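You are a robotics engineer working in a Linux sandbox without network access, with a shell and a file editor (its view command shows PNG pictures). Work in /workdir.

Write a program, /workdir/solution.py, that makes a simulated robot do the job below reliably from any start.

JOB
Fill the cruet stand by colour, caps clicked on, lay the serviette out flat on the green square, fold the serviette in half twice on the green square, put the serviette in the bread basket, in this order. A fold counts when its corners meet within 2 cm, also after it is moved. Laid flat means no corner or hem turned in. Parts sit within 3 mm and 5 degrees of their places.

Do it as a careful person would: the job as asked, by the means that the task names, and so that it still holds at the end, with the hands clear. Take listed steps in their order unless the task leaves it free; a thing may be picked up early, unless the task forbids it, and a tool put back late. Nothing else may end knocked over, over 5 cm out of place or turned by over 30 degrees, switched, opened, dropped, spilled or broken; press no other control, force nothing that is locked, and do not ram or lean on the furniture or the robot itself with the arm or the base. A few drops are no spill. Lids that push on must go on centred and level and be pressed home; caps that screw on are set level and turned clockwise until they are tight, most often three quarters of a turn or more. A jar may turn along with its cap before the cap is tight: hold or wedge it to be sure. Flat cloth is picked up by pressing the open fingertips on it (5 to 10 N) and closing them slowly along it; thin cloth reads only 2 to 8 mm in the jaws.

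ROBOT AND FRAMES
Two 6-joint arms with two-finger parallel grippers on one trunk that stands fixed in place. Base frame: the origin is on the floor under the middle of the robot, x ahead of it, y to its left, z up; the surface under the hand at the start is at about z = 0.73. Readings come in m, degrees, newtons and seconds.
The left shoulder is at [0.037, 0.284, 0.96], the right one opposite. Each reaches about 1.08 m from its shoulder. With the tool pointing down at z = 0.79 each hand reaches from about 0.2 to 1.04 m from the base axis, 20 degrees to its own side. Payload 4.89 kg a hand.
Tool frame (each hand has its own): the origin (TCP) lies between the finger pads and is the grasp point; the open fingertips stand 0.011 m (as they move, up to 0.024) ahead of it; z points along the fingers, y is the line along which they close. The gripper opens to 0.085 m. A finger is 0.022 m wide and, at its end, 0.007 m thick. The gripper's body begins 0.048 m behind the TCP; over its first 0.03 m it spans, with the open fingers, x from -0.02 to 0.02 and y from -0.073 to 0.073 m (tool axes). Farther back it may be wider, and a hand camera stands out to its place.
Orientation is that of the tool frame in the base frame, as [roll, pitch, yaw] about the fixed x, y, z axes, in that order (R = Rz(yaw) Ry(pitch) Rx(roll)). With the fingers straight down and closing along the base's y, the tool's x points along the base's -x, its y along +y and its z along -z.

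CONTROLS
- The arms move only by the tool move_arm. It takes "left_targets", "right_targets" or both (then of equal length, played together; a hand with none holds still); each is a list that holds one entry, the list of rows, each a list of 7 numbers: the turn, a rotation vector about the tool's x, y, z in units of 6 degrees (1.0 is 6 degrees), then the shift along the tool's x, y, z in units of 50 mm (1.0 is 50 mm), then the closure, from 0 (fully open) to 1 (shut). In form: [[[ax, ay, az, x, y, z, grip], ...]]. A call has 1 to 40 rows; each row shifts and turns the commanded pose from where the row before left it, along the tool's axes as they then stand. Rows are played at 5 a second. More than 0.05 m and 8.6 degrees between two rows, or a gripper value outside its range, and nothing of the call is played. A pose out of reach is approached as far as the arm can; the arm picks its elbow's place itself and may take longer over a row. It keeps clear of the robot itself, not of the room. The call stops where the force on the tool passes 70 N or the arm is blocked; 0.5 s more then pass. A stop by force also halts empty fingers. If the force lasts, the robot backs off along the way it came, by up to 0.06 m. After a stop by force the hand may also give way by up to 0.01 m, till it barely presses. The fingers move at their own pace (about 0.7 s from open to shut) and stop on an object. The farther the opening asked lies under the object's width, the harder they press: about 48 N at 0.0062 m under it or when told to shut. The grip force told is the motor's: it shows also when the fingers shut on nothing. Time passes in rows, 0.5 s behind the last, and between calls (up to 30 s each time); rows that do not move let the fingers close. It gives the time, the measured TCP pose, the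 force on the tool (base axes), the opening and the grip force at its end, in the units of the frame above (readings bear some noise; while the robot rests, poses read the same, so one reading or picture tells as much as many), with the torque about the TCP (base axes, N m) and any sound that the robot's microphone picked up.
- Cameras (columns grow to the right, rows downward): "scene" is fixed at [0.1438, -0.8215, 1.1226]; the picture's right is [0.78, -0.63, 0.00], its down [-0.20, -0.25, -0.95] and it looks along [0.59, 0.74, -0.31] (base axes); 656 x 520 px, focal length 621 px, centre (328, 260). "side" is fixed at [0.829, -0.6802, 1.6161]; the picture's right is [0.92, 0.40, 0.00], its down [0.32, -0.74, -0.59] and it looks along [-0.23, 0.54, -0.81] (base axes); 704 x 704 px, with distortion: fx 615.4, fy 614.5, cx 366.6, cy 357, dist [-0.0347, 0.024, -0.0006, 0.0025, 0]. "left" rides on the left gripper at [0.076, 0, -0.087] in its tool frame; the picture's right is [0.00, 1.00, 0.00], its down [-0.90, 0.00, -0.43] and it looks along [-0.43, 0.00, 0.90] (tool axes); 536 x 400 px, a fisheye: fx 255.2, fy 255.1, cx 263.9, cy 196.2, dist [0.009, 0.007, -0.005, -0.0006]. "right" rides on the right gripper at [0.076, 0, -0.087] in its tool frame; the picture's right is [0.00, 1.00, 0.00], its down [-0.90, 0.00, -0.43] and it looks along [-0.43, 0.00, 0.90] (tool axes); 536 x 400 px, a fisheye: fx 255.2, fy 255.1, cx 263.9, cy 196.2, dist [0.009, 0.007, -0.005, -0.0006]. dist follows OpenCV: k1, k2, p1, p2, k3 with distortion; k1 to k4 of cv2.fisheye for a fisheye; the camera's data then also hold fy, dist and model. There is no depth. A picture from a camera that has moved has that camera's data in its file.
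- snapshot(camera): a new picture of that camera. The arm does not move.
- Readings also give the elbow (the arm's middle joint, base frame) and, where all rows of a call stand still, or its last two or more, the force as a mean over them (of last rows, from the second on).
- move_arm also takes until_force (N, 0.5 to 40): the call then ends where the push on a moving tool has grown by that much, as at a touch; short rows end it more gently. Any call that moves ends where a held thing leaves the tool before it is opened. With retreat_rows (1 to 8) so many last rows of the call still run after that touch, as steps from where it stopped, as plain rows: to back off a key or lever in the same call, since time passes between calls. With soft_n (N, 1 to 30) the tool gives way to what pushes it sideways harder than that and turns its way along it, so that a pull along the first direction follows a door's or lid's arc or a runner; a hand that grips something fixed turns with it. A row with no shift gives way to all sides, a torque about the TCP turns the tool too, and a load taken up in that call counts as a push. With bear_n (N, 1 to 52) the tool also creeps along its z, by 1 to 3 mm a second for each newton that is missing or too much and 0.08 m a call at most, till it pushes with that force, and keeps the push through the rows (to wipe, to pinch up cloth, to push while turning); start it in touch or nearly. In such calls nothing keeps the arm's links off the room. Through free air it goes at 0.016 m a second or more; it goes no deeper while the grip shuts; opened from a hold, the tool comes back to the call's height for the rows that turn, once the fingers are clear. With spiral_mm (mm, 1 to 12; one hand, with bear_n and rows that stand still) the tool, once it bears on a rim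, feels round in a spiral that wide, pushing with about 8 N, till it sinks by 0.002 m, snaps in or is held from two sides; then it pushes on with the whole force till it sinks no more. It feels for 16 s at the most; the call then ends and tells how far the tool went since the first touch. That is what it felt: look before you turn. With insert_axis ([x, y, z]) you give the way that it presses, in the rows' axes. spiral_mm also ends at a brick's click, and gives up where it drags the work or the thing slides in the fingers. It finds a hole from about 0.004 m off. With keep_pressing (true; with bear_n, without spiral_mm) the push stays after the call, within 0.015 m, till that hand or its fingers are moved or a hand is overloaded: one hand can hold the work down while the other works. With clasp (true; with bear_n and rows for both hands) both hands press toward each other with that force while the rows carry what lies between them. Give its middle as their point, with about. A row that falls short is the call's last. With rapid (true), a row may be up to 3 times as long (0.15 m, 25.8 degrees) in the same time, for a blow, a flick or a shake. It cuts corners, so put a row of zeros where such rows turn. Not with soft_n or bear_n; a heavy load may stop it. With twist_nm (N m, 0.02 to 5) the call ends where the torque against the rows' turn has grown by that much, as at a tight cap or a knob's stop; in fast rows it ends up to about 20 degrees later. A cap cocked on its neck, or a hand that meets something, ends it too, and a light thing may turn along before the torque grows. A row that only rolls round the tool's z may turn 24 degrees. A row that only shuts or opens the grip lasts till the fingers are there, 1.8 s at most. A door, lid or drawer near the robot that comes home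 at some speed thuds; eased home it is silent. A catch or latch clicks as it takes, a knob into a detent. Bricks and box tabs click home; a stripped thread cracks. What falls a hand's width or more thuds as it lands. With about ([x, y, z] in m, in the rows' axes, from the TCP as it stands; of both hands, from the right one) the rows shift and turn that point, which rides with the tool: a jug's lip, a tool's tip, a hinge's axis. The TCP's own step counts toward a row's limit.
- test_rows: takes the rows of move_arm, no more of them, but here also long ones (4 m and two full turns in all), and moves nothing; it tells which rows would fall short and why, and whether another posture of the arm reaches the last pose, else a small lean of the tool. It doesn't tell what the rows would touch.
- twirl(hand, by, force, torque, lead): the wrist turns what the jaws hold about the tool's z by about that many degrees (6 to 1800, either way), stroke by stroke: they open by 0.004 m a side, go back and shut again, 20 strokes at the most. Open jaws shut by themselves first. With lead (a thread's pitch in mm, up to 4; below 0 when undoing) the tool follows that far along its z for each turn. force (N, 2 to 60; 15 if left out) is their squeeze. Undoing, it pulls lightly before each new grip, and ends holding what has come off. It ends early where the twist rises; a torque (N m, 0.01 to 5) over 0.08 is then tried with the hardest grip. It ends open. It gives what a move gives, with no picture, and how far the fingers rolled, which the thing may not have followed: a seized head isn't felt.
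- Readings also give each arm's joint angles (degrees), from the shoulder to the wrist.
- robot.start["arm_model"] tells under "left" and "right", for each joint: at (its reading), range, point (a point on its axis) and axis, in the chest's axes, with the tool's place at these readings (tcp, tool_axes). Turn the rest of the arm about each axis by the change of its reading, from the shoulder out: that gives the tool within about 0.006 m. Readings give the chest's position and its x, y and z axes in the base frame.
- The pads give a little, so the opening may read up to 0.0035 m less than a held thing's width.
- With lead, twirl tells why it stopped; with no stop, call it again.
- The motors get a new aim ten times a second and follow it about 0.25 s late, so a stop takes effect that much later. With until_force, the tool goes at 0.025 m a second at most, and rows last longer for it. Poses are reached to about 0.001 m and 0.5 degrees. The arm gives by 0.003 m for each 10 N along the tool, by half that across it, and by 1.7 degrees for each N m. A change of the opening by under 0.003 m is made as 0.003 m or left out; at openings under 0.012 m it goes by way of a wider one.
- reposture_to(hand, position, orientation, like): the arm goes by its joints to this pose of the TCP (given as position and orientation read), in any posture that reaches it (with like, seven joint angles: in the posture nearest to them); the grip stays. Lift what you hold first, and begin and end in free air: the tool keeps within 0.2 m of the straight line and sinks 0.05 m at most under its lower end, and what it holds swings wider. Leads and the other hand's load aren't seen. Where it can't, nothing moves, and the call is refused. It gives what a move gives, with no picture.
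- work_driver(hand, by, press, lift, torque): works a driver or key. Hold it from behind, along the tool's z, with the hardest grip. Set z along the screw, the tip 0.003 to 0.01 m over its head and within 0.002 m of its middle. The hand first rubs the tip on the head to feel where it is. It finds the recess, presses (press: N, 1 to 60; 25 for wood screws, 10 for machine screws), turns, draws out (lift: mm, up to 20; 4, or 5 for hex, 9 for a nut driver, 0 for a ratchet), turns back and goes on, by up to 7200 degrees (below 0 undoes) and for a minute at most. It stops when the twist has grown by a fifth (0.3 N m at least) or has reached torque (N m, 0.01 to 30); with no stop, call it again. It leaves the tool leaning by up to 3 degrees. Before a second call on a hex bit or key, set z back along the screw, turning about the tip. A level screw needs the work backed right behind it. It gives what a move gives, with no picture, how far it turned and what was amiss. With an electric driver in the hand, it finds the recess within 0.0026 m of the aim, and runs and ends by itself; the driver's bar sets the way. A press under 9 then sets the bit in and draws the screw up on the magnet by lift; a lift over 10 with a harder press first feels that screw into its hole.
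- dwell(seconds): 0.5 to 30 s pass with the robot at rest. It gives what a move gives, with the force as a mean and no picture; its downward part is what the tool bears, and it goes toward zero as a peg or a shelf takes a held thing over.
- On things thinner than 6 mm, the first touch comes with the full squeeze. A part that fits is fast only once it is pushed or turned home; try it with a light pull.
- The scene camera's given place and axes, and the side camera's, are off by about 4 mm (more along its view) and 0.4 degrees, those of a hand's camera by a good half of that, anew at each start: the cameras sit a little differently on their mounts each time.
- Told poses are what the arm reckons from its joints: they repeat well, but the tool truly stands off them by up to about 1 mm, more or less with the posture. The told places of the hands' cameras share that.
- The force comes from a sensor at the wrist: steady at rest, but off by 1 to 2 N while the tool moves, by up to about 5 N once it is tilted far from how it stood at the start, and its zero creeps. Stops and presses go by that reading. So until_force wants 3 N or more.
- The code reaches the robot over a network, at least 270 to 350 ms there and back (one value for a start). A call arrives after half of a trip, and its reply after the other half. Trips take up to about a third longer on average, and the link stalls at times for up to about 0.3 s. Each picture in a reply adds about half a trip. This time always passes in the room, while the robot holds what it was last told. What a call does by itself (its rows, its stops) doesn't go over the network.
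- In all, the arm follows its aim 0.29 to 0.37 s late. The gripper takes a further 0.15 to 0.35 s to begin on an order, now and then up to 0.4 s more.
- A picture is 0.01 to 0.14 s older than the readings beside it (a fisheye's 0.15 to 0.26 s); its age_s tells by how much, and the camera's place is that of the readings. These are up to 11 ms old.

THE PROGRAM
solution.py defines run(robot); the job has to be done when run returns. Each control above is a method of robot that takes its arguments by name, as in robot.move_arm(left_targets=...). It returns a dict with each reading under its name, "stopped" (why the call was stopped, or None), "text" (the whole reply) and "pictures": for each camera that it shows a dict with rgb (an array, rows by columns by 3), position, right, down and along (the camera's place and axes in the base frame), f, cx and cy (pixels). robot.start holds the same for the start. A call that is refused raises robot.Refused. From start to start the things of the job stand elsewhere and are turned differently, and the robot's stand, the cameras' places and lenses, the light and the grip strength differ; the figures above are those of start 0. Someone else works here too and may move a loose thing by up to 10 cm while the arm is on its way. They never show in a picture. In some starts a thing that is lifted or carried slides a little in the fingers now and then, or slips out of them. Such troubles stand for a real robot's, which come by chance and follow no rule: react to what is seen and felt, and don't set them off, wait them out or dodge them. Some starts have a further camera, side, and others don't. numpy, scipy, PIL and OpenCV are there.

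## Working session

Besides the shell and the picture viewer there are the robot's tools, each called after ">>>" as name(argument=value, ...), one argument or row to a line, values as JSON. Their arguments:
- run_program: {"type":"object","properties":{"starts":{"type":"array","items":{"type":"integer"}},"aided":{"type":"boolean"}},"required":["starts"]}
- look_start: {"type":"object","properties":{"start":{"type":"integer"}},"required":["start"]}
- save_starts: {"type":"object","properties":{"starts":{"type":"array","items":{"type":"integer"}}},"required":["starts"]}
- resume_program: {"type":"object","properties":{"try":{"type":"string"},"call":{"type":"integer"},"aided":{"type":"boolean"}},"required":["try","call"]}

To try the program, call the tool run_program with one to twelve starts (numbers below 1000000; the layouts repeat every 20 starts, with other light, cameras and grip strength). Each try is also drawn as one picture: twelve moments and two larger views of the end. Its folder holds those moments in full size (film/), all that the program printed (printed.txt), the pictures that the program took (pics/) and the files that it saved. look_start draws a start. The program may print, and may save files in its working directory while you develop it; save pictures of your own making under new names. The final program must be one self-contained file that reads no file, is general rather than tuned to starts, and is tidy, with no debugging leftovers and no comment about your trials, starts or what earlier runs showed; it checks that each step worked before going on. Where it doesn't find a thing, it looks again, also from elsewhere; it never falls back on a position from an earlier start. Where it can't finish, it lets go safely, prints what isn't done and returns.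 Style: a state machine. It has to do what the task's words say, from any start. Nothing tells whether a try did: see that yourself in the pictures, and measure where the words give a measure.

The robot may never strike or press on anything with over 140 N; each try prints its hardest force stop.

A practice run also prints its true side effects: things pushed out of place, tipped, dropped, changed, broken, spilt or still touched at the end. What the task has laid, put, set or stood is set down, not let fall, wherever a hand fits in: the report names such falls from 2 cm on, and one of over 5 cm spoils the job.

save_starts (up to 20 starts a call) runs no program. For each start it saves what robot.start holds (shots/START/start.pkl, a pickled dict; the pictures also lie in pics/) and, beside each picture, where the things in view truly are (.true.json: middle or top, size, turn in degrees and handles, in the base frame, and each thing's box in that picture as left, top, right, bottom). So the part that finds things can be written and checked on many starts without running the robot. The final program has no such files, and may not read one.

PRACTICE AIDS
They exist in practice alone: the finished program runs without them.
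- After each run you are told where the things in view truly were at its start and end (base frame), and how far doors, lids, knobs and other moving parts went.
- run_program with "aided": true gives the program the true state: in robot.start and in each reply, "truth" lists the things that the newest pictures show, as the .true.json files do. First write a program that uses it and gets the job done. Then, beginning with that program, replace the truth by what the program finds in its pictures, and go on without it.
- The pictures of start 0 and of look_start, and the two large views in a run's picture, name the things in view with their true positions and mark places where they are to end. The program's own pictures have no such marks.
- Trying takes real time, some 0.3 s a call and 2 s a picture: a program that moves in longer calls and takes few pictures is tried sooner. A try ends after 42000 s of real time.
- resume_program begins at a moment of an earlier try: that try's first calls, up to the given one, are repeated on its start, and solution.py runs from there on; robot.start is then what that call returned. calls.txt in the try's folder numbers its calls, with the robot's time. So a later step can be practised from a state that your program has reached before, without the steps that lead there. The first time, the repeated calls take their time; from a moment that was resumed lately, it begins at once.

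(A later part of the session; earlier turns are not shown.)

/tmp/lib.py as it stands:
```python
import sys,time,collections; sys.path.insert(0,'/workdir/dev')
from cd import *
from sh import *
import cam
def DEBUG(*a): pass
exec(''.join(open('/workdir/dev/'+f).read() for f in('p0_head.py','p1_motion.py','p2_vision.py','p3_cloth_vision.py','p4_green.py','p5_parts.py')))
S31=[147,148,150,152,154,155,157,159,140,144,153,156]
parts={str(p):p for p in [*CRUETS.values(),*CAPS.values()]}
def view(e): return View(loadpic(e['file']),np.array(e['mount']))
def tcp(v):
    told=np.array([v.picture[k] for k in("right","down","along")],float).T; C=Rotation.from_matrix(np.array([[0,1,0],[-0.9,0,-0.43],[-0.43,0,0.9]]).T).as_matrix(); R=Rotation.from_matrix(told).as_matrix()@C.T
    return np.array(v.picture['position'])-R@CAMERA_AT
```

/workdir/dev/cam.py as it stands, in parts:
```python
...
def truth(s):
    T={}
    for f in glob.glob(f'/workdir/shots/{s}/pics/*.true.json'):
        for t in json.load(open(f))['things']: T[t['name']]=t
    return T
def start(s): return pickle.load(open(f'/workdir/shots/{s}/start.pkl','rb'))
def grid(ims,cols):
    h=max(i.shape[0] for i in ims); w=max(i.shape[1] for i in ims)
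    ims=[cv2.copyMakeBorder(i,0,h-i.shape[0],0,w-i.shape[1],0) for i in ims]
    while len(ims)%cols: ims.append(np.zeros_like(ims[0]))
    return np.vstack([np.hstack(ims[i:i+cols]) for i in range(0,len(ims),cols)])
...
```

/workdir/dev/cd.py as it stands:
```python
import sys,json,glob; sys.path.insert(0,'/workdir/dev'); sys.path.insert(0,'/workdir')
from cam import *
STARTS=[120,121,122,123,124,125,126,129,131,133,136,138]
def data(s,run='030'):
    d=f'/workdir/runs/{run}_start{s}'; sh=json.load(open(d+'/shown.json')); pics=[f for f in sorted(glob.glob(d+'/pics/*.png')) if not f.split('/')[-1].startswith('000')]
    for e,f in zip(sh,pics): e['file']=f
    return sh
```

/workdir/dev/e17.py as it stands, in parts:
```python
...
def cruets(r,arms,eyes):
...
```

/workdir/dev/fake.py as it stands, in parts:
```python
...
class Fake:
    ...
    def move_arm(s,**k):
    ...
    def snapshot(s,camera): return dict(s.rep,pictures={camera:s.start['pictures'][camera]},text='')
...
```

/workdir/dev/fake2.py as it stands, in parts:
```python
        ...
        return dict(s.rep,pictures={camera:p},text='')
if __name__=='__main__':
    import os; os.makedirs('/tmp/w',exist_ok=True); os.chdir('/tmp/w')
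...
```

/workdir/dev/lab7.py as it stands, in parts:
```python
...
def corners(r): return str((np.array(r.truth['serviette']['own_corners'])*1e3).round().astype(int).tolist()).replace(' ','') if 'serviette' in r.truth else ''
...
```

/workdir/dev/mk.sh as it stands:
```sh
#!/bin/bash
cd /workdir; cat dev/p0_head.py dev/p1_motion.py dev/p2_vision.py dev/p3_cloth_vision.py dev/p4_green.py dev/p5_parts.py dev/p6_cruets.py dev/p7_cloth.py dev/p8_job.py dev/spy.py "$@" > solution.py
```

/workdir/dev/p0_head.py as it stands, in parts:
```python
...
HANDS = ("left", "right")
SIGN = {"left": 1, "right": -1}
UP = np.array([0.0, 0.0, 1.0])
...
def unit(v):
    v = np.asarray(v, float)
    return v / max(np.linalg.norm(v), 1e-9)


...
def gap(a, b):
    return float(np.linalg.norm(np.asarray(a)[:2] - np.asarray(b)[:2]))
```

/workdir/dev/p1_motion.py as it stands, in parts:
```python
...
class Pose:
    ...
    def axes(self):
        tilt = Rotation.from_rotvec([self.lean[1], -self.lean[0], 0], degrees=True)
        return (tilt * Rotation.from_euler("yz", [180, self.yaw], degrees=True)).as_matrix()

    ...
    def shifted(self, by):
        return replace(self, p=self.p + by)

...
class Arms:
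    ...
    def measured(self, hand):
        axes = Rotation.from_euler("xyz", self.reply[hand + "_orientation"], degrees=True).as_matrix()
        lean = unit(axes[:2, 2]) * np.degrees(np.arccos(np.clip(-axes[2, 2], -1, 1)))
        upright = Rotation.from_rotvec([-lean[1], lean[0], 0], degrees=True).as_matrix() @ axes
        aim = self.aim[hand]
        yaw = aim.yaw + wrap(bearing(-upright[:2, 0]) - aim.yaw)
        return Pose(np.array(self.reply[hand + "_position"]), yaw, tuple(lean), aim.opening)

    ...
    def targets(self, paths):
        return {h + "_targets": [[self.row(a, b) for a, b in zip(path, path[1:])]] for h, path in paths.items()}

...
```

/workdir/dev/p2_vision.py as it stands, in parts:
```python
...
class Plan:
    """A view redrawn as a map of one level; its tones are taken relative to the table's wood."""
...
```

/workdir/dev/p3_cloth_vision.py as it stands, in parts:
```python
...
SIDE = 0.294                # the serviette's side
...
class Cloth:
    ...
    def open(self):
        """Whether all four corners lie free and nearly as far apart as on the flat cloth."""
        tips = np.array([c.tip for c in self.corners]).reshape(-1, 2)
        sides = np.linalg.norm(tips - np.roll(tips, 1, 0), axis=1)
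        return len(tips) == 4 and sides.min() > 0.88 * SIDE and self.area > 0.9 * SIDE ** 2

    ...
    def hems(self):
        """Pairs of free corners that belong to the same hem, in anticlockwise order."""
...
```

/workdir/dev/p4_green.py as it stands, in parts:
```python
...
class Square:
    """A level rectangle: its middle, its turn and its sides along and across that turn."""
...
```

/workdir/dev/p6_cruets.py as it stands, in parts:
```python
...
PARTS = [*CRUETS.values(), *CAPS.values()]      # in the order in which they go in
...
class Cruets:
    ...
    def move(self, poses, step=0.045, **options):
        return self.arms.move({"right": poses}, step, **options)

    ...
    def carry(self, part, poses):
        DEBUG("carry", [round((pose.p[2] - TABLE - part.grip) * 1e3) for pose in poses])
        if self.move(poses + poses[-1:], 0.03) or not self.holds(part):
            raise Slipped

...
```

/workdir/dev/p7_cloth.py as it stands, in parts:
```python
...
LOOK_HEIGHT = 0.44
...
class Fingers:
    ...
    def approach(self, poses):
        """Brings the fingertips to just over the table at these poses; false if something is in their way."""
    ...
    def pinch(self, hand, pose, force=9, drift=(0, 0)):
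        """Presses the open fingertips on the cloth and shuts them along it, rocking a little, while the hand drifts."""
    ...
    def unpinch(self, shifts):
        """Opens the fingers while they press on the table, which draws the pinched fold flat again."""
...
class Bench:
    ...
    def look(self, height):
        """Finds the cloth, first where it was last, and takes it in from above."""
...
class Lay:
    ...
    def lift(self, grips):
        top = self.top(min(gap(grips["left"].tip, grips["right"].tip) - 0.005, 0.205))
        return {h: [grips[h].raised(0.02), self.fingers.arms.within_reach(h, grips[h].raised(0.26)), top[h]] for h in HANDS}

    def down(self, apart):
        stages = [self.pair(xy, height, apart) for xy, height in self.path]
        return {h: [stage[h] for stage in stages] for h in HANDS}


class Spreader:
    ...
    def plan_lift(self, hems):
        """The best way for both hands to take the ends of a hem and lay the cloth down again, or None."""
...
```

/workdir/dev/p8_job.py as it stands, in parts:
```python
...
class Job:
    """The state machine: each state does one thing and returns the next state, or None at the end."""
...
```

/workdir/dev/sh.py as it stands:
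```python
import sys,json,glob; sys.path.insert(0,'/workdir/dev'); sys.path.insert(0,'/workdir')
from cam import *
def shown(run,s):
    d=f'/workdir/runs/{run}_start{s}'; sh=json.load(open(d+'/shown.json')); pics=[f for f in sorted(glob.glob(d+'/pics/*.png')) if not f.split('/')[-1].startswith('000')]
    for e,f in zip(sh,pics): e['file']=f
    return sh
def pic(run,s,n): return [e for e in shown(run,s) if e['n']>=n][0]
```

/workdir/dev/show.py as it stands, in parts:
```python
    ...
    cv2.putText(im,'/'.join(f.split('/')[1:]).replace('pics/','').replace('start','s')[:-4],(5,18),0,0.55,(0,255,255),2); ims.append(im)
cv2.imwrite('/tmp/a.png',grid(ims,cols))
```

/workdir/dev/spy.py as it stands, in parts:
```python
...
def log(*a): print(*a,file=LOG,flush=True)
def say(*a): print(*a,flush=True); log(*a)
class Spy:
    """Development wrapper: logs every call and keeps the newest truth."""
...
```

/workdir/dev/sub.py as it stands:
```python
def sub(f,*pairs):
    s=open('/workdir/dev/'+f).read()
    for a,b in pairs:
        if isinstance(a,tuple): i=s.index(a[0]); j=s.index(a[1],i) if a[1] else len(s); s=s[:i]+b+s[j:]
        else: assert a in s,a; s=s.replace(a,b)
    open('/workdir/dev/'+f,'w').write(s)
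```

View /tmp/a1.png

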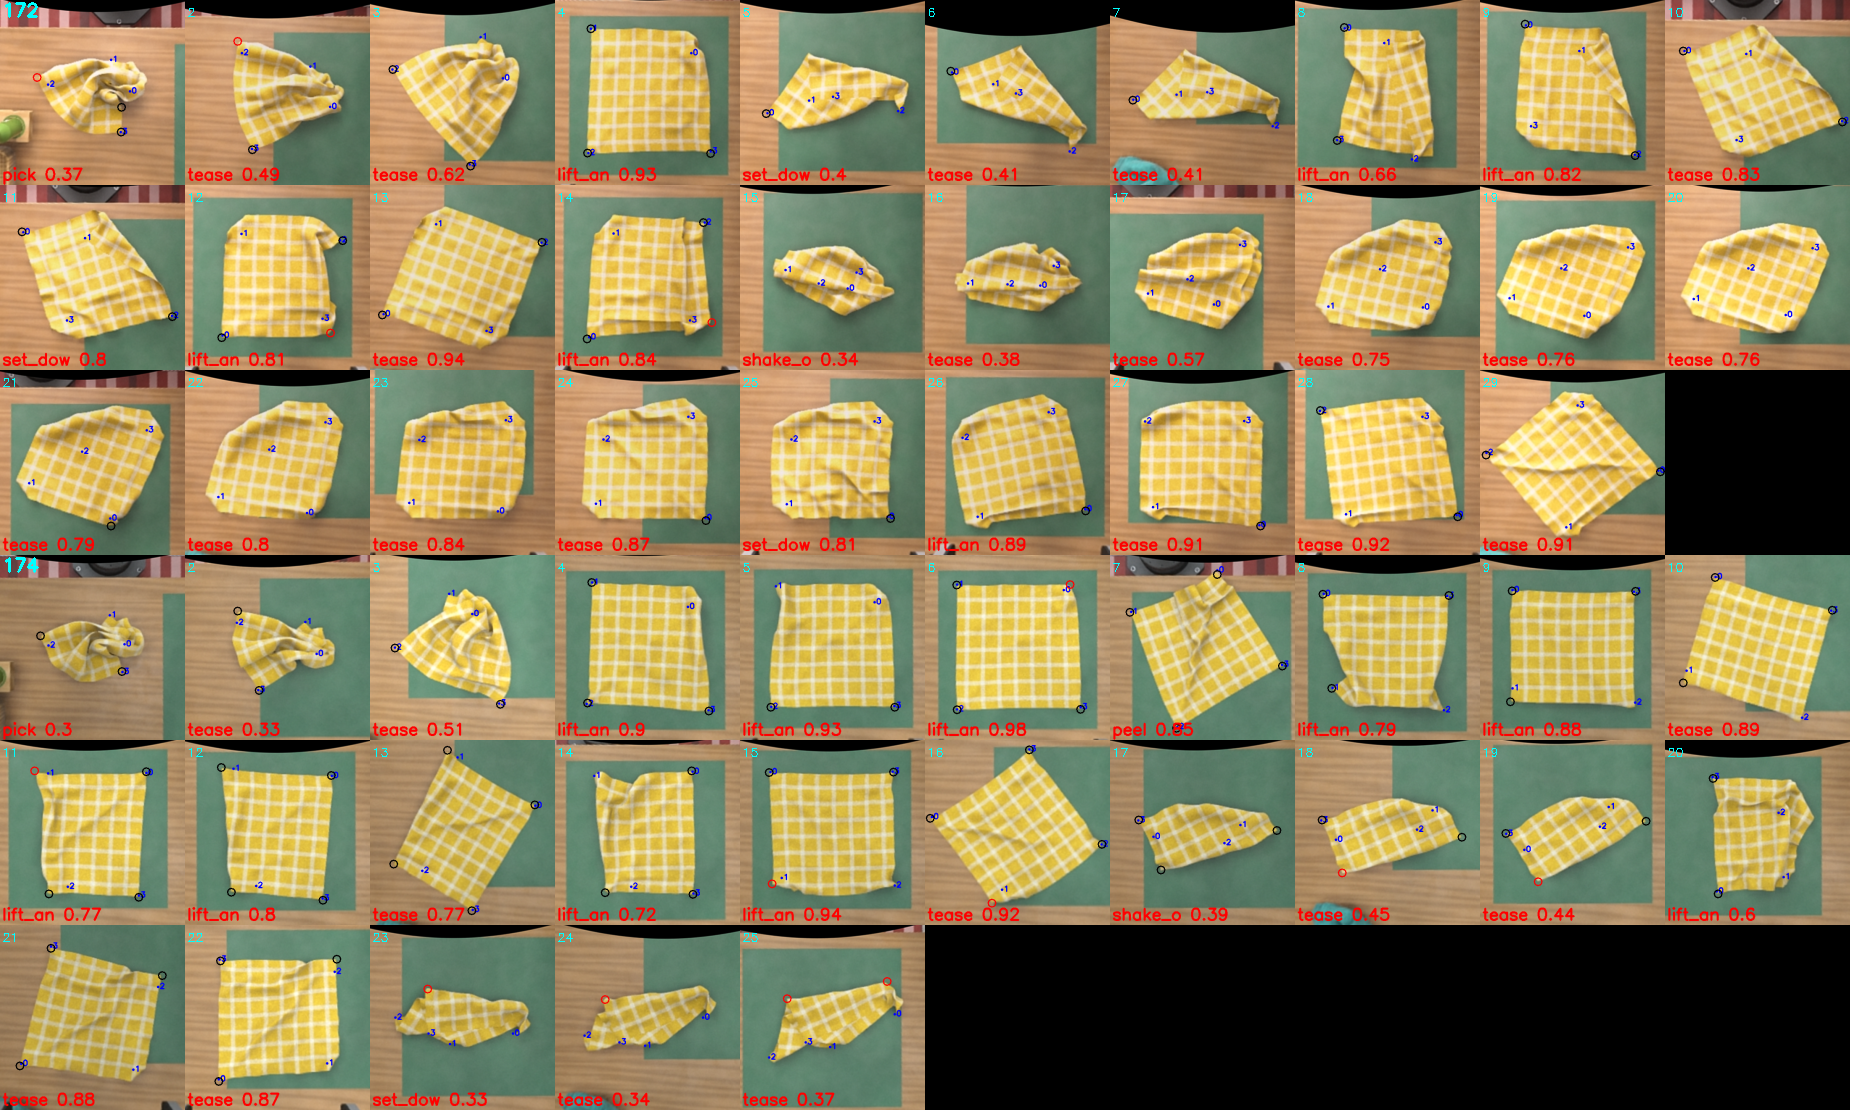

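View /tmp/a2.png

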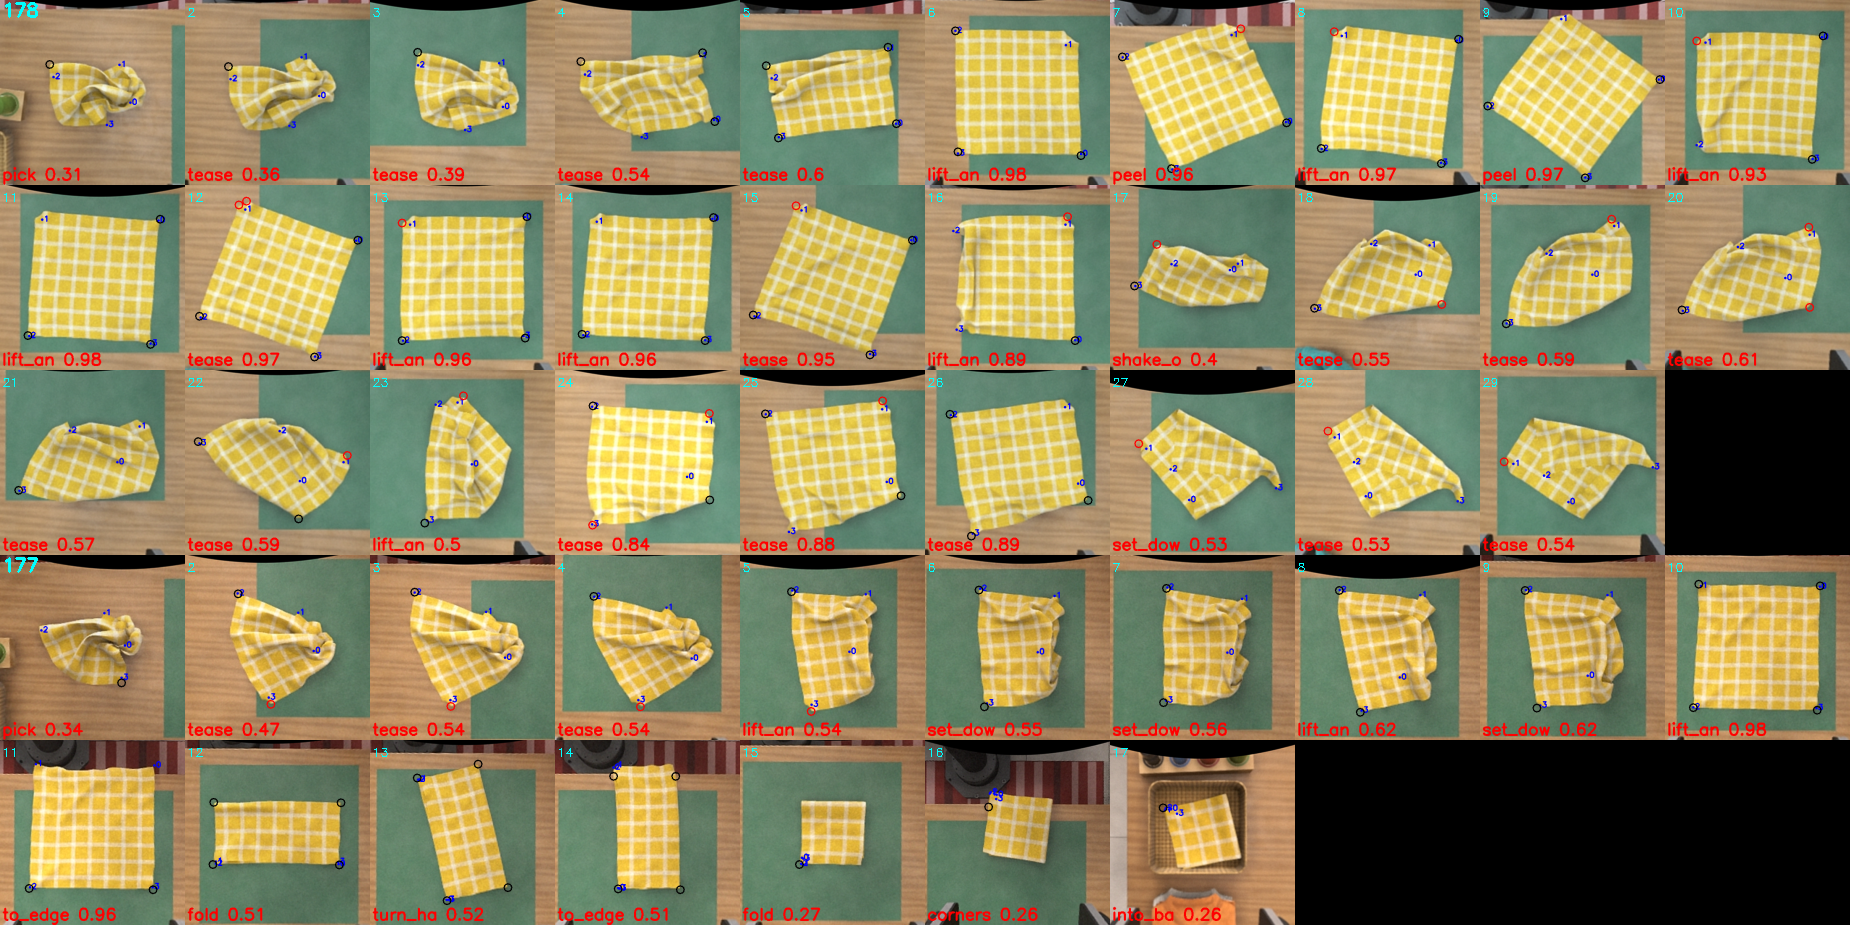

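```bash
cd /workdir; cat > /tmp/z.py <<'E'
exec(open('/tmp/lib.py').read())
import re
def looks(run,s):
    L=[l for l in open(f'/workdir/runs/{run}_start{s}/log.txt') if l.startswith(('LOOK','TRUE'))]
    return {int(a.split()[1]):(int(a.split()[-1]),np.array(eval(b.split()[3]))/1e3) for a,b in zip(L[::2],L[1::2])}
if __name__=='__main__':
  ims=[]
  for s,k,c in ((178,6,1),(178,7,1),(178,9,1),(178,11,1),(178,14,1),(169,5,3),(169,7,3),(169,9,3),(176,12,3),(176,15,3),(174,4,0),(174,5,0),(174,6,0),(174,7,0),(172,4,0),(176,3,2),(176,21,3),(174,15,1)):
    n,C=looks('033',s)[k]; e=pic('033',s,n); v=view(e); pl=Plan(v,C[c,:2],0.06,cell=0.0004)
    im=np.clip(pl.rgb,0,255).astype(np.uint8)[:,:,::-1].copy(); cv2.circle(im,(150,150),3,(255,0,0),-1)
    ideal=C[(c+1)%4]+C[c-1]-C[(c+2)%4]
    cv2.putText(im,f'{s}/{k} z{C[c,2]*1e3-730:.0f} d{gap(ideal,C[c])*1e3:.0f}',(4,22),0,0.7,(0,0,255),2); ims.append(im)
  cv2.imwrite('/tmp/a.png',cam.grid(ims,6))
E
python3 /tmp/z.py
```

```text
(no output)
```

View /tmp/a.png

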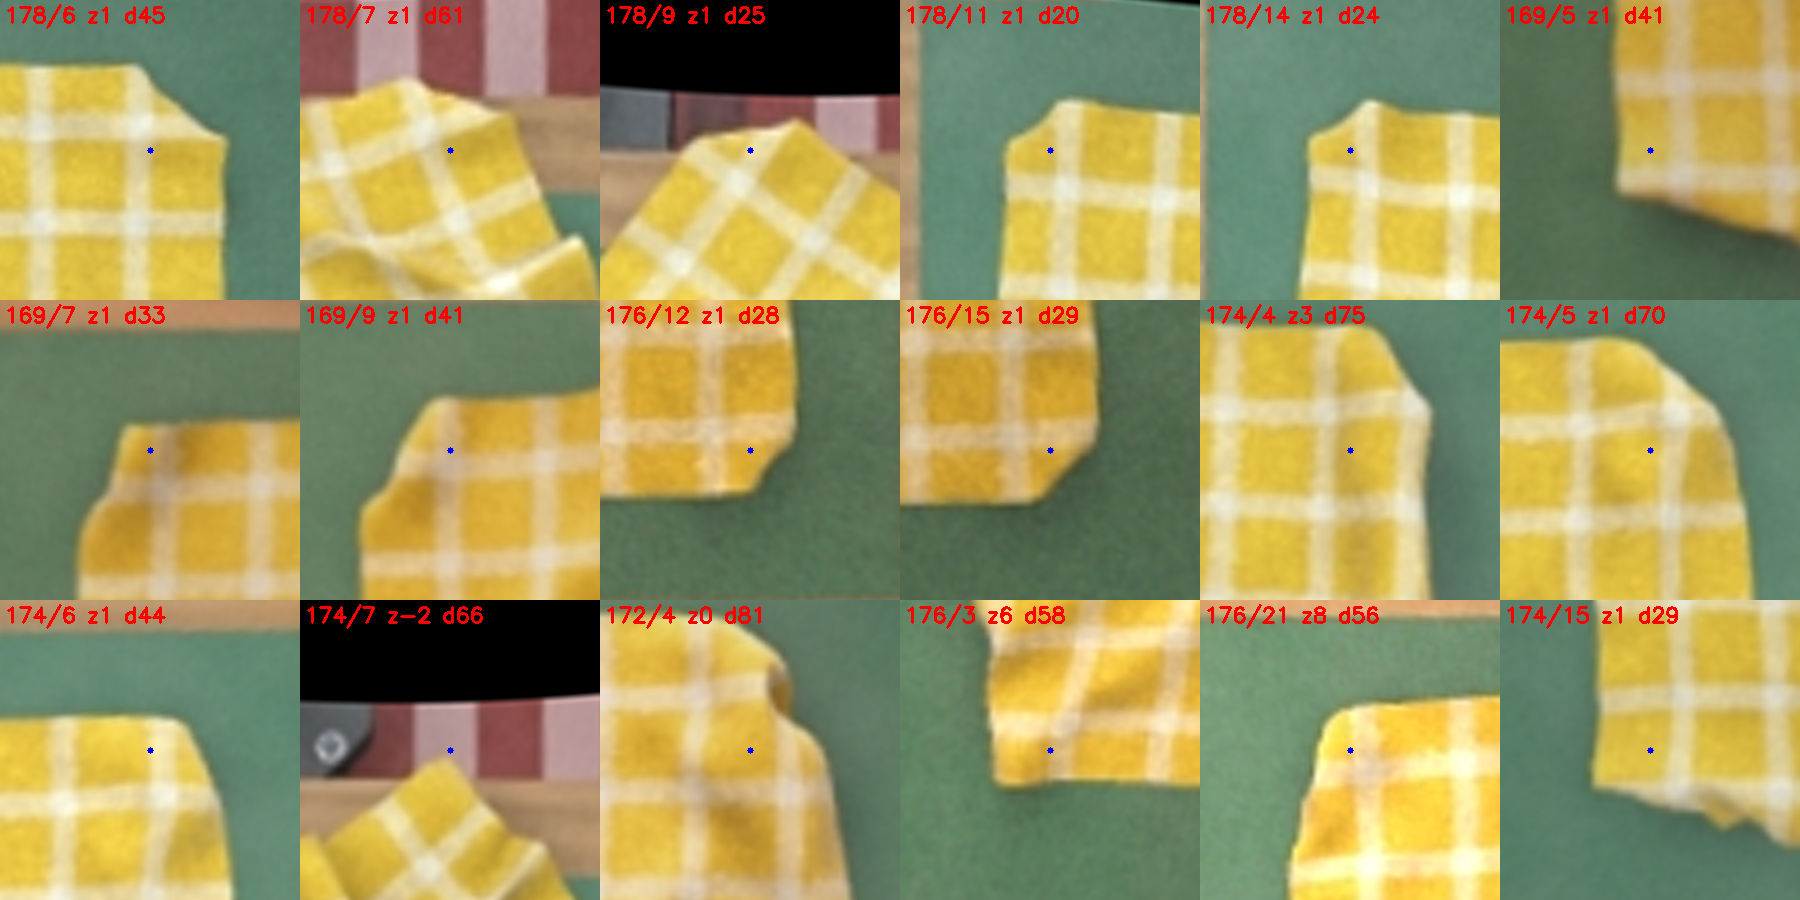

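```bash
cd /workdir; cp solution.py dev/sol033.py; cat > solution.py <<'E'
import time
def run(robot):
    print(time.time()%10000, sorted(robot.start.keys())[:60])
    for k in range(6): robot.snapshot(camera='left')
    print(time.time()%10000)
E
for s in 178 169 174 176 172; do echo $s $(grep '^LOOK' runs/033_start$s/log.txt | awk '{print $2":"$NF}' | head -16); done; sed -n 195,200p runs/033_start178/calls.txt | cut -c1-150
```

```text
178 1:153 2:162 3:171 4:180 5:189 6:207 7:218 8:236 9:247 10:265 11:284 12:293 13:311 14:329 15:338 16:356
169 1:153 2:160 3:169 4:178 5:196 6:205 7:223 8:233 9:251 10:270 11:277 12:286 13:293 14:300 15:315 16:328
174 1:156 2:165 3:176 4:194 5:212 6:230 7:239 8:257 9:275 10:284 11:302 12:320 13:329 14:347 15:366 16:377
176 1:153 2:162 3:180 4:198 5:216 6:227 7:246 8:264 9:273 10:291 11:300 12:309 13:327 14:336 15:345 16:365
172 1:212 2:221 3:232 4:251 5:269 6:278 7:287 8:306 9:328 10:337 11:352 12:370 13:385 14:403 15:413 16:422
195 427.3 s move_arm
196 430.6 s move_arm
197 432.5 s move_arm
198 435.9 s move_arm
199 440.2 s move_arm
200 442.1 s move_arm
```

>>> resume_program(
  try="033_start178",
  call=3,
  aided=true,
)

```text
start 178: the program ran to its end; ended at 10 s after 6 calls; force stops 0; side effects: none; picture: runs/034_start178/film.png
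truly, at the start (base frame, m): cruet stand middle [0.586, -0.313, 0.742], turned -97.0 degrees; oil cruet middle [0.47, -0.45, 0.78], turned -58.0 degrees; vinegar cruet middle [0.419, -0.154, 0.78], turned 76.0 degrees; salt cruet middle [0.481, -0.242, 0.757], turned -83.0 degrees; pepper cruet middle [0.481, -0.309, 0.757], turned -92.0 degrees; oil cap middle [0.411, -0.315, 0.739], turned -37.0 degrees; vinegar cap middle [0.493, -0.359, 0.739], turned 61.0 degrees; salt cap middle [0.392, -0.414, 0.739], turned 79.0 degrees; pepper cap middle [0.415, -0.244, 0.739], turned 114.0 degrees; serviette middle [0.571, -0.003, 0.746], its own corners [[0.594, 0.06, 0.731], [0.504, 0.034, 0.733], [0.533, -0.123, 0.731], [0.647, 0.004, 0.731]], 31% lying open; green square top [0.6, 0.35, 0.73], turned -90.0 degrees; basket top [0.753, -0.32, 0.734], turned -90.0 degrees; bread basket middle [0.753, -0.32, 0.75], turned -90.0 degrees
truly, at the end (base frame, m): cruet stand middle [0.586, -0.313, 0.742], turned -97.0 degrees; oil cruet middle [0.47, -0.45, 0.78], turned -58.0 degrees; vinegar cruet middle [0.419, -0.154, 0.78], turned 76.0 degrees; salt cruet middle [0.481, -0.242, 0.757], turned -83.0 degrees; pepper cruet middle [0.481, -0.309, 0.757], turned -92.0 degrees; oil cap middle [0.411, -0.315, 0.739], turned -37.0 degrees; vinegar cap middle [0.493, -0.359, 0.739], turned 61.0 degrees; salt cap middle [0.392, -0.414, 0.739], turned 79.0 degrees; pepper cap middle [0.415, -0.244, 0.739], turned 114.0 degrees; serviette middle [0.571, -0.003, 0.746], its own corners [[0.594, 0.06, 0.731], [0.504, 0.034, 0.733], [0.533, -0.123, 0.731], [0.647, 0.004, 0.731]], 31% lying open; green square top [0.6, 0.35, 0.73], turned -90.0 degrees; basket top [0.753, -0.32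, 0.734], turned -90.0 degrees; bread basket middle [0.753, -0.32, 0.75], turned -90.0 degrees
6198.842623233795 ['arm_model', 'chest axes', 'chest position', 'clock', 'left_elbow', 'left_ft_force', 'left_grip_force', 'left_grip_width', 'left_joint angles', 'left_orientation', 'left_position', 'left_wrist_torque', 'pictures', 'right_elbow', 'right_ft_force', 'right_grip_force', 'right_grip_width', 'right_joint angles', 'right_orientation', 'right_position', 'right_wrist_torque', 'stopped', 'taken', 'text', 'truth']
6214.6506559848785
```

>>> resume_program(
  try="033_start169",
  call=3,
  aided=true,
)

```text
start 169: the program ran to its end; ended at 9 s after 6 calls; force stops 0; side effects: none; picture: runs/035_start169/film.png
truly, at the start (base frame, m): cruet stand middle [0.641, -0.483, 0.742], turned -86.0 degrees; oil cruet middle [0.525, -0.561, 0.78], turned 3.0 degrees; vinegar cruet middle [0.475, -0.365, 0.78], turned -98.0 degrees; salt cruet middle [0.538, -0.411, 0.757], turned -69.0 degrees; pepper cruet middle [0.519, -0.501, 0.757], turned 1.0 degrees; oil cap middle [0.471, -0.433, 0.739], turned 88.0 degrees; vinegar cap middle [0.454, -0.481, 0.739], turned 148.0 degrees; salt cap middle [0.443, -0.551, 0.739], turned 54.0 degrees; pepper cap middle [0.503, -0.189, 0.739], turned 16.0 degrees; serviette middle [0.629, -0.142, 0.746], its own corners [[0.628, -0.068, 0.731], [0.547, -0.124, 0.731], [0.613, -0.278, 0.731], [0.719, -0.163, 0.731]], 35% lying open; green square top [0.65, 0.2, 0.73], turned -90.0 degrees; basket top [0.803, -0.47, 0.734], turned -90.0 degrees; bread basket middle [0.803, -0.47, 0.75], turned -90.0 degrees
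truly, at the end (base frame, m): cruet stand middle [0.641, -0.483, 0.742], turned -86.0 degrees; oil cruet middle [0.525, -0.561, 0.78], turned 3.0 degrees; vinegar cruet middle [0.475, -0.365, 0.78], turned -98.0 degrees; salt cruet middle [0.538, -0.411, 0.757], turned -69.0 degrees; pepper cruet middle [0.519, -0.501, 0.757], turned 1.0 degrees; oil cap middle [0.471, -0.433, 0.739], turned 88.0 degrees; vinegar cap middle [0.454, -0.481, 0.739], turned 148.0 degrees; salt cap middle [0.443, -0.551, 0.739], turned 54.0 degrees; pepper cap middle [0.503, -0.189, 0.739], turned 16.0 degrees; serviette middle [0.629, -0.142, 0.746], its own corners [[0.628, -0.068, 0.731], [0.547, -0.124, 0.731], [0.613, -0.278, 0.731], [0.719, -0.163, 0.731]], 35% lying open; green square top [0.65, 0.2, 0.73], turned -90.0 degrees; basket top [0.803, -0.47, 0.734], turned -90.0 degrees
6309.34078001976 ['arm_model', 'chest axes', 'chest position', 'clock', 'left_elbow', 'left_ft_force', 'left_grip_force', 'left_grip_width', 'left_joint angles', 'left_orientation', 'left_position', 'left_wrist_torque', 'pictures', 'right_elbow', 'right_ft_force', 'right_grip_force', 'right_grip_width', 'right_joint angles', 'right_orientation', 'right_position', 'right_wrist_torque', 'stopped', 'taken', 'text', 'truth']
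6324.845144033432
```

```bash
cd /workdir; ls runs/033_start178/film; cat > /tmp/f.py <<'E'
import sys,glob,re; sys.path.insert(0,'/workdir/dev')
from cam import *
ims=[]
for s in (178,169,174,176,172):
    for f in sorted(glob.glob(f'/workdir/runs/033_start{s}/film/*.png'))[3:12]:
        im=cv2.imread(f); im=cv2.resize(im,(220,int(220*im.shape[0]/im.shape[1])))[:174]; im=cv2.resize(im,(220,174)); cv2.putText(im,f'{s} '+f.split('/')[-1][:8],(2,14),0,0.45,(0,0,255),1); ims.append(im)
cv2.imwrite('/tmp/a.png',grid(ims,9))
E
python3 /tmp/f.py
```

```text
00_0s.png
01_41s.png
02_93s.png
03_133s.png
04_188s.png
05_261s.png
06_405s.png
07_563s.png
08_738s.png
09_865s.png
10_1011s.png
11_1162s.png
```

View /tmp/a.png

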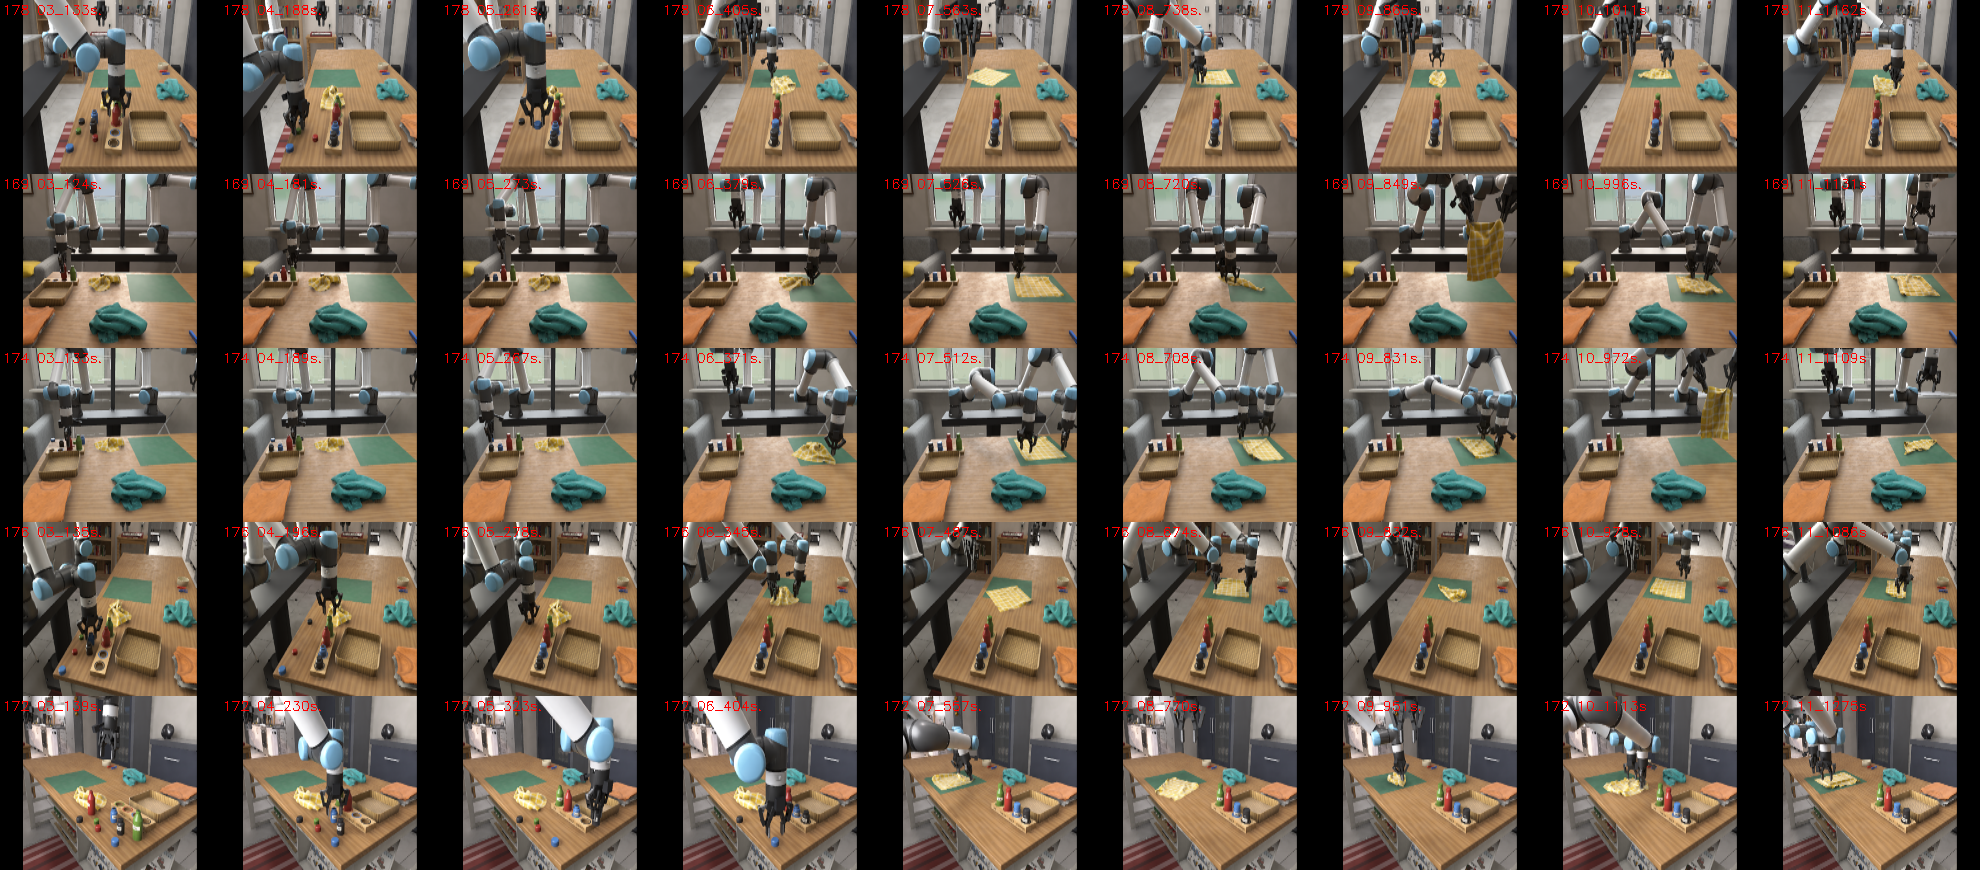

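```bash
cd /workdir; python3 - <<'E'
import json
M={}
for s in range(168,180):
    sh=json.load(open(f'runs/033_start{s}/shown.json')); m={}
    for e in sh: m[e['hand']]=[round(x,5) for x in e['mount']]
    f=json.load(open(f'runs/033_start{s}/pics/000_left.json'))['f']; M[round(f,1)]=m
print(len(M)); open('dev/mounts.py','w').write('MOUNTS='+repr(M)+'\n')
E
cat > dev/res.py <<'E'
def setup(robot):
    r=Spy(robot); job=Job(r); b=job.bench
    rep=r.snapshot(camera='scene'); p=r.snapshot(camera='left')['pictures']['left']
    m=MOUNTS.get(round(p['f'],1))
    if m: job.eyes.mount={h:np.array(m[h]) for h in HANDS}
    else: say('no mount')
    b.green=Square(r.truth['green square']['top'][:2],0,(0.38,0.38)); b.edge=-0.23
    if 'basket' in r.truth: b.basket=Square(r.truth['basket']['top'][:2],0,(0.2,0.2))
    b.where=np.array(r.truth['serviette']['centre'][:2]); job.cruets.home={p:None for p in PARTS}
    return r,job
def state(r,tag,cam='scene'):
    if cam: r.snapshot(camera=cam)
    C=np.array(r.truth['serviette']['own_corners']); d=lambda i,j:round(np.linalg.norm(C[i]-C[j])*1e3)
    say(tag,'#%d'%r.n,corners(r),[d(i,i-1) for i in range(4)],d(0,2),d(1,3))
E
cat > dev/e21.py <<'E'
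def run(robot):
    r,job=setup(robot); b,S,arms,F=job.bench,job.spreader,job.arms,job.bench.fingers
    cl=b.look(LOOK_HEIGHT); state(r,'start',None)
    grips,drifts,lay=S.plan_lift(cl.hems()); F.approach(grips)
    for h in HANDS: F.pinch(h,grips[h],drift=drifts[h])
    F.carry(lay.lift({h: arms.aim[h] for h in HANDS}), 0.035)
    arms.move(lay.top(SIDE - 0.02), 0.005, until_force=3)
    state(r,'hang'); r.dwell(seconds=3); state(r,'hang3')
    try: state(r,'side','side')
    except Exception as e: say('no side')
    top={h:arms.aim[h] for h in HANDS}
    def shake(by,n):
        paths={h:[top[h]]+[top[h].shifted(by*(k%2==0)) for k in range(2*n)]+[top[h]] for h in HANDS}
        arms.reply=r.move_arm(**arms.targets(paths),rapid=True)
    shake(0.06*UP,3); state(r,'shakeV')
    shake(np.array([0.08,0,0]),3); state(r,'shakeH')
    F.carry(lay.down(gap(arms.measured("left").tip, arms.measured("right").tip) - 0.005), 0.03)
    state(r,'laid')
    F.unpinch({h: 0.025 * unit(SIGN[h] * lay.green.axes[1] - lay.trail) for h in HANDS}); b.where=lay.centre
    b.look(LOOK_HEIGHT); state(r,'end',None)
E
dev/mk.sh dev/lab7.py dev/mounts.py dev/res.py dev/e21.py; python3 -c "import ast;ast.parse(open('solution.py').read())"; python3 -c "
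import json;sh=json.load(open('/workdir/runs/033_start178/shown.json'));print(sh[-1]['truth']['serviette'].keys())"; grep -o "'centre'" dev/e19.py | head -1
```

```text
1
dict_keys(['centre', 'own_corners'])
'centre'
```

>>> resume_program(
  try="033_start178",
  call=207,
  aided=true,
)

```text
start 178: the program ran to its end; ended at 527 s after 29 calls; force stops 0; side effects: none; picture: runs/036_start178/film.png
truly, at the start (base frame, m): cruet stand middle [0.586, -0.313, 0.742], turned -97.0 degrees; oil cruet middle [0.47, -0.45, 0.78], turned -58.0 degrees; vinegar cruet middle [0.419, -0.154, 0.78], turned 76.0 degrees; salt cruet middle [0.481, -0.242, 0.757], turned -83.0 degrees; pepper cruet middle [0.481, -0.309, 0.757], turned -92.0 degrees; oil cap middle [0.411, -0.315, 0.739], turned -37.0 degrees; vinegar cap middle [0.493, -0.359, 0.739], turned 61.0 degrees; salt cap middle [0.392, -0.414, 0.739], turned 79.0 degrees; pepper cap middle [0.415, -0.244, 0.739], turned 114.0 degrees; serviette middle [0.571, -0.003, 0.746], its own corners [[0.594, 0.06, 0.731], [0.504, 0.034, 0.733], [0.533, -0.123, 0.731], [0.647, 0.004, 0.731]], 31% lying open; green square top [0.6, 0.35, 0.73], turned -90.0 degrees; basket top [0.753, -0.32, 0.734], turned -90.0 degrees; bread basket middle [0.753, -0.32, 0.75], turned -90.0 degrees
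truly, at the end (base frame, m): cruet stand middle [0.587, -0.313, 0.742], turned -97.0 degrees; oil cruet middle [0.599, -0.221, 0.788], turned -55.0 degrees; vinegar cruet middle [0.591, -0.286, 0.788], turned 79.0 degrees; salt cruet middle [0.583, -0.349, 0.765], turned -81.0 degrees; pepper cruet middle [0.576, -0.409, 0.765], turned -89.0 degrees; oil cap middle [0.599, -0.221, 0.838], turned -94.0 degrees; vinegar cap middle [0.591, -0.286, 0.838], turned 65.0 degrees; salt cap middle [0.583, -0.349, 0.793], turned 43.0 degrees; pepper cap middle [0.576, -0.409, 0.793], turned -23.0 degrees; serviette middle [0.59, 0.27, 0.732], its own corners [[0.732, 0.421, 0.737], [0.476, 0.384, 0.731], [0.453, 0.115, 0.731], [0.734, 0.131, 0.731]], 94% lying open; green square top [0.6, 0.35, 0.73], turned -90.0 degrees; basket top [0.753, -0.32, 0.734], turned -90.0 degrees; bread basket middle [0.753, -0.32, 0.75], turned -90.0 degrees
start #4 [[738,426,737],[479,390,731],[445,127,731],[737,133,731]] [293, 262, 265, 292] 419 364
hang #14 [[471,412,1096],[429,372,871],[457,150,854],[464,152,1056]] [263, 232, 224, 202] 357 290
hang3 #16 [[471,412,1096],[429,368,870],[449,143,854],[464,152,1056]] [263, 234, 226, 203] 363 287
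side #17 [[471,412,1096],[429,368,870],[449,143,854],[464,152,1056]] [263, 234, 226, 203] 363 287
shakeV #19 [[471,412,1096],[428,369,870],[449,142,854],[464,152,1055]] [263, 234, 229, 202] 363 287
shakeH #21 [[472,412,1097],[458,371,874],[478,168,855],[464,152,1053]] [264, 227, 205, 199] 344 283
laid #23 [[728,411,747],[474,383,731],[457,114,731],[725,143,731]] [268, 256, 270, 270] 402 347
end #29 [[732,421,737],[476,384,731],[453,115,731],[734,131,731]] [290, 259, 270, 281] 414 361
```

```bash
cd /workdir; ls runs/036_start178/pics | tail -12; python3 - <<'E'
import sys,glob; sys.path.insert(0,'/workdir/dev')
from cam import *
fs=sorted(glob.glob('/workdir/runs/036_start178/pics/*.png'))
ims=[]
for f in fs:
    if 'scene' in f or 'side' in f:
        im=cv2.imread(f); hsv=cv2.cvtColor(im,cv2.COLOR_BGR2HSV); m=(hsv[...,0]>20)&(hsv[...,0]<32)&(hsv[...,1]>140)&(hsv[...,2]>80)
        n,l,st,c=cv2.connectedComponentsWithStats(cv2.dilate(m.astype(np.uint8),np.ones((7,7)))); k=1+np.argmax(st[1:,4]); cx,cy=c[k]
        x0=int(np.clip(cx-90,0,im.shape[1]-180)); y0=int(np.clip(cy-90,0,im.shape[0]-180)); z=cv2.resize(im[y0:y0+180,x0:x0+180],(450,450),interpolation=cv2.INTER_CUBIC); cv2.putText(z,f.split('/')[-1],(4,20),0,0.6,(0,0,255),2); ims.append(z)
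cv2.imwrite('/tmp/a.png',grid(ims[-8:],4))
E
```

```text
265_scene.json
265_scene.png
266_side.json
266_side.png
268_scene.json
268_scene.png
270_scene.json
270_scene.png
272_scene.json
272_scene.png
278_left.json
278_left.png
```

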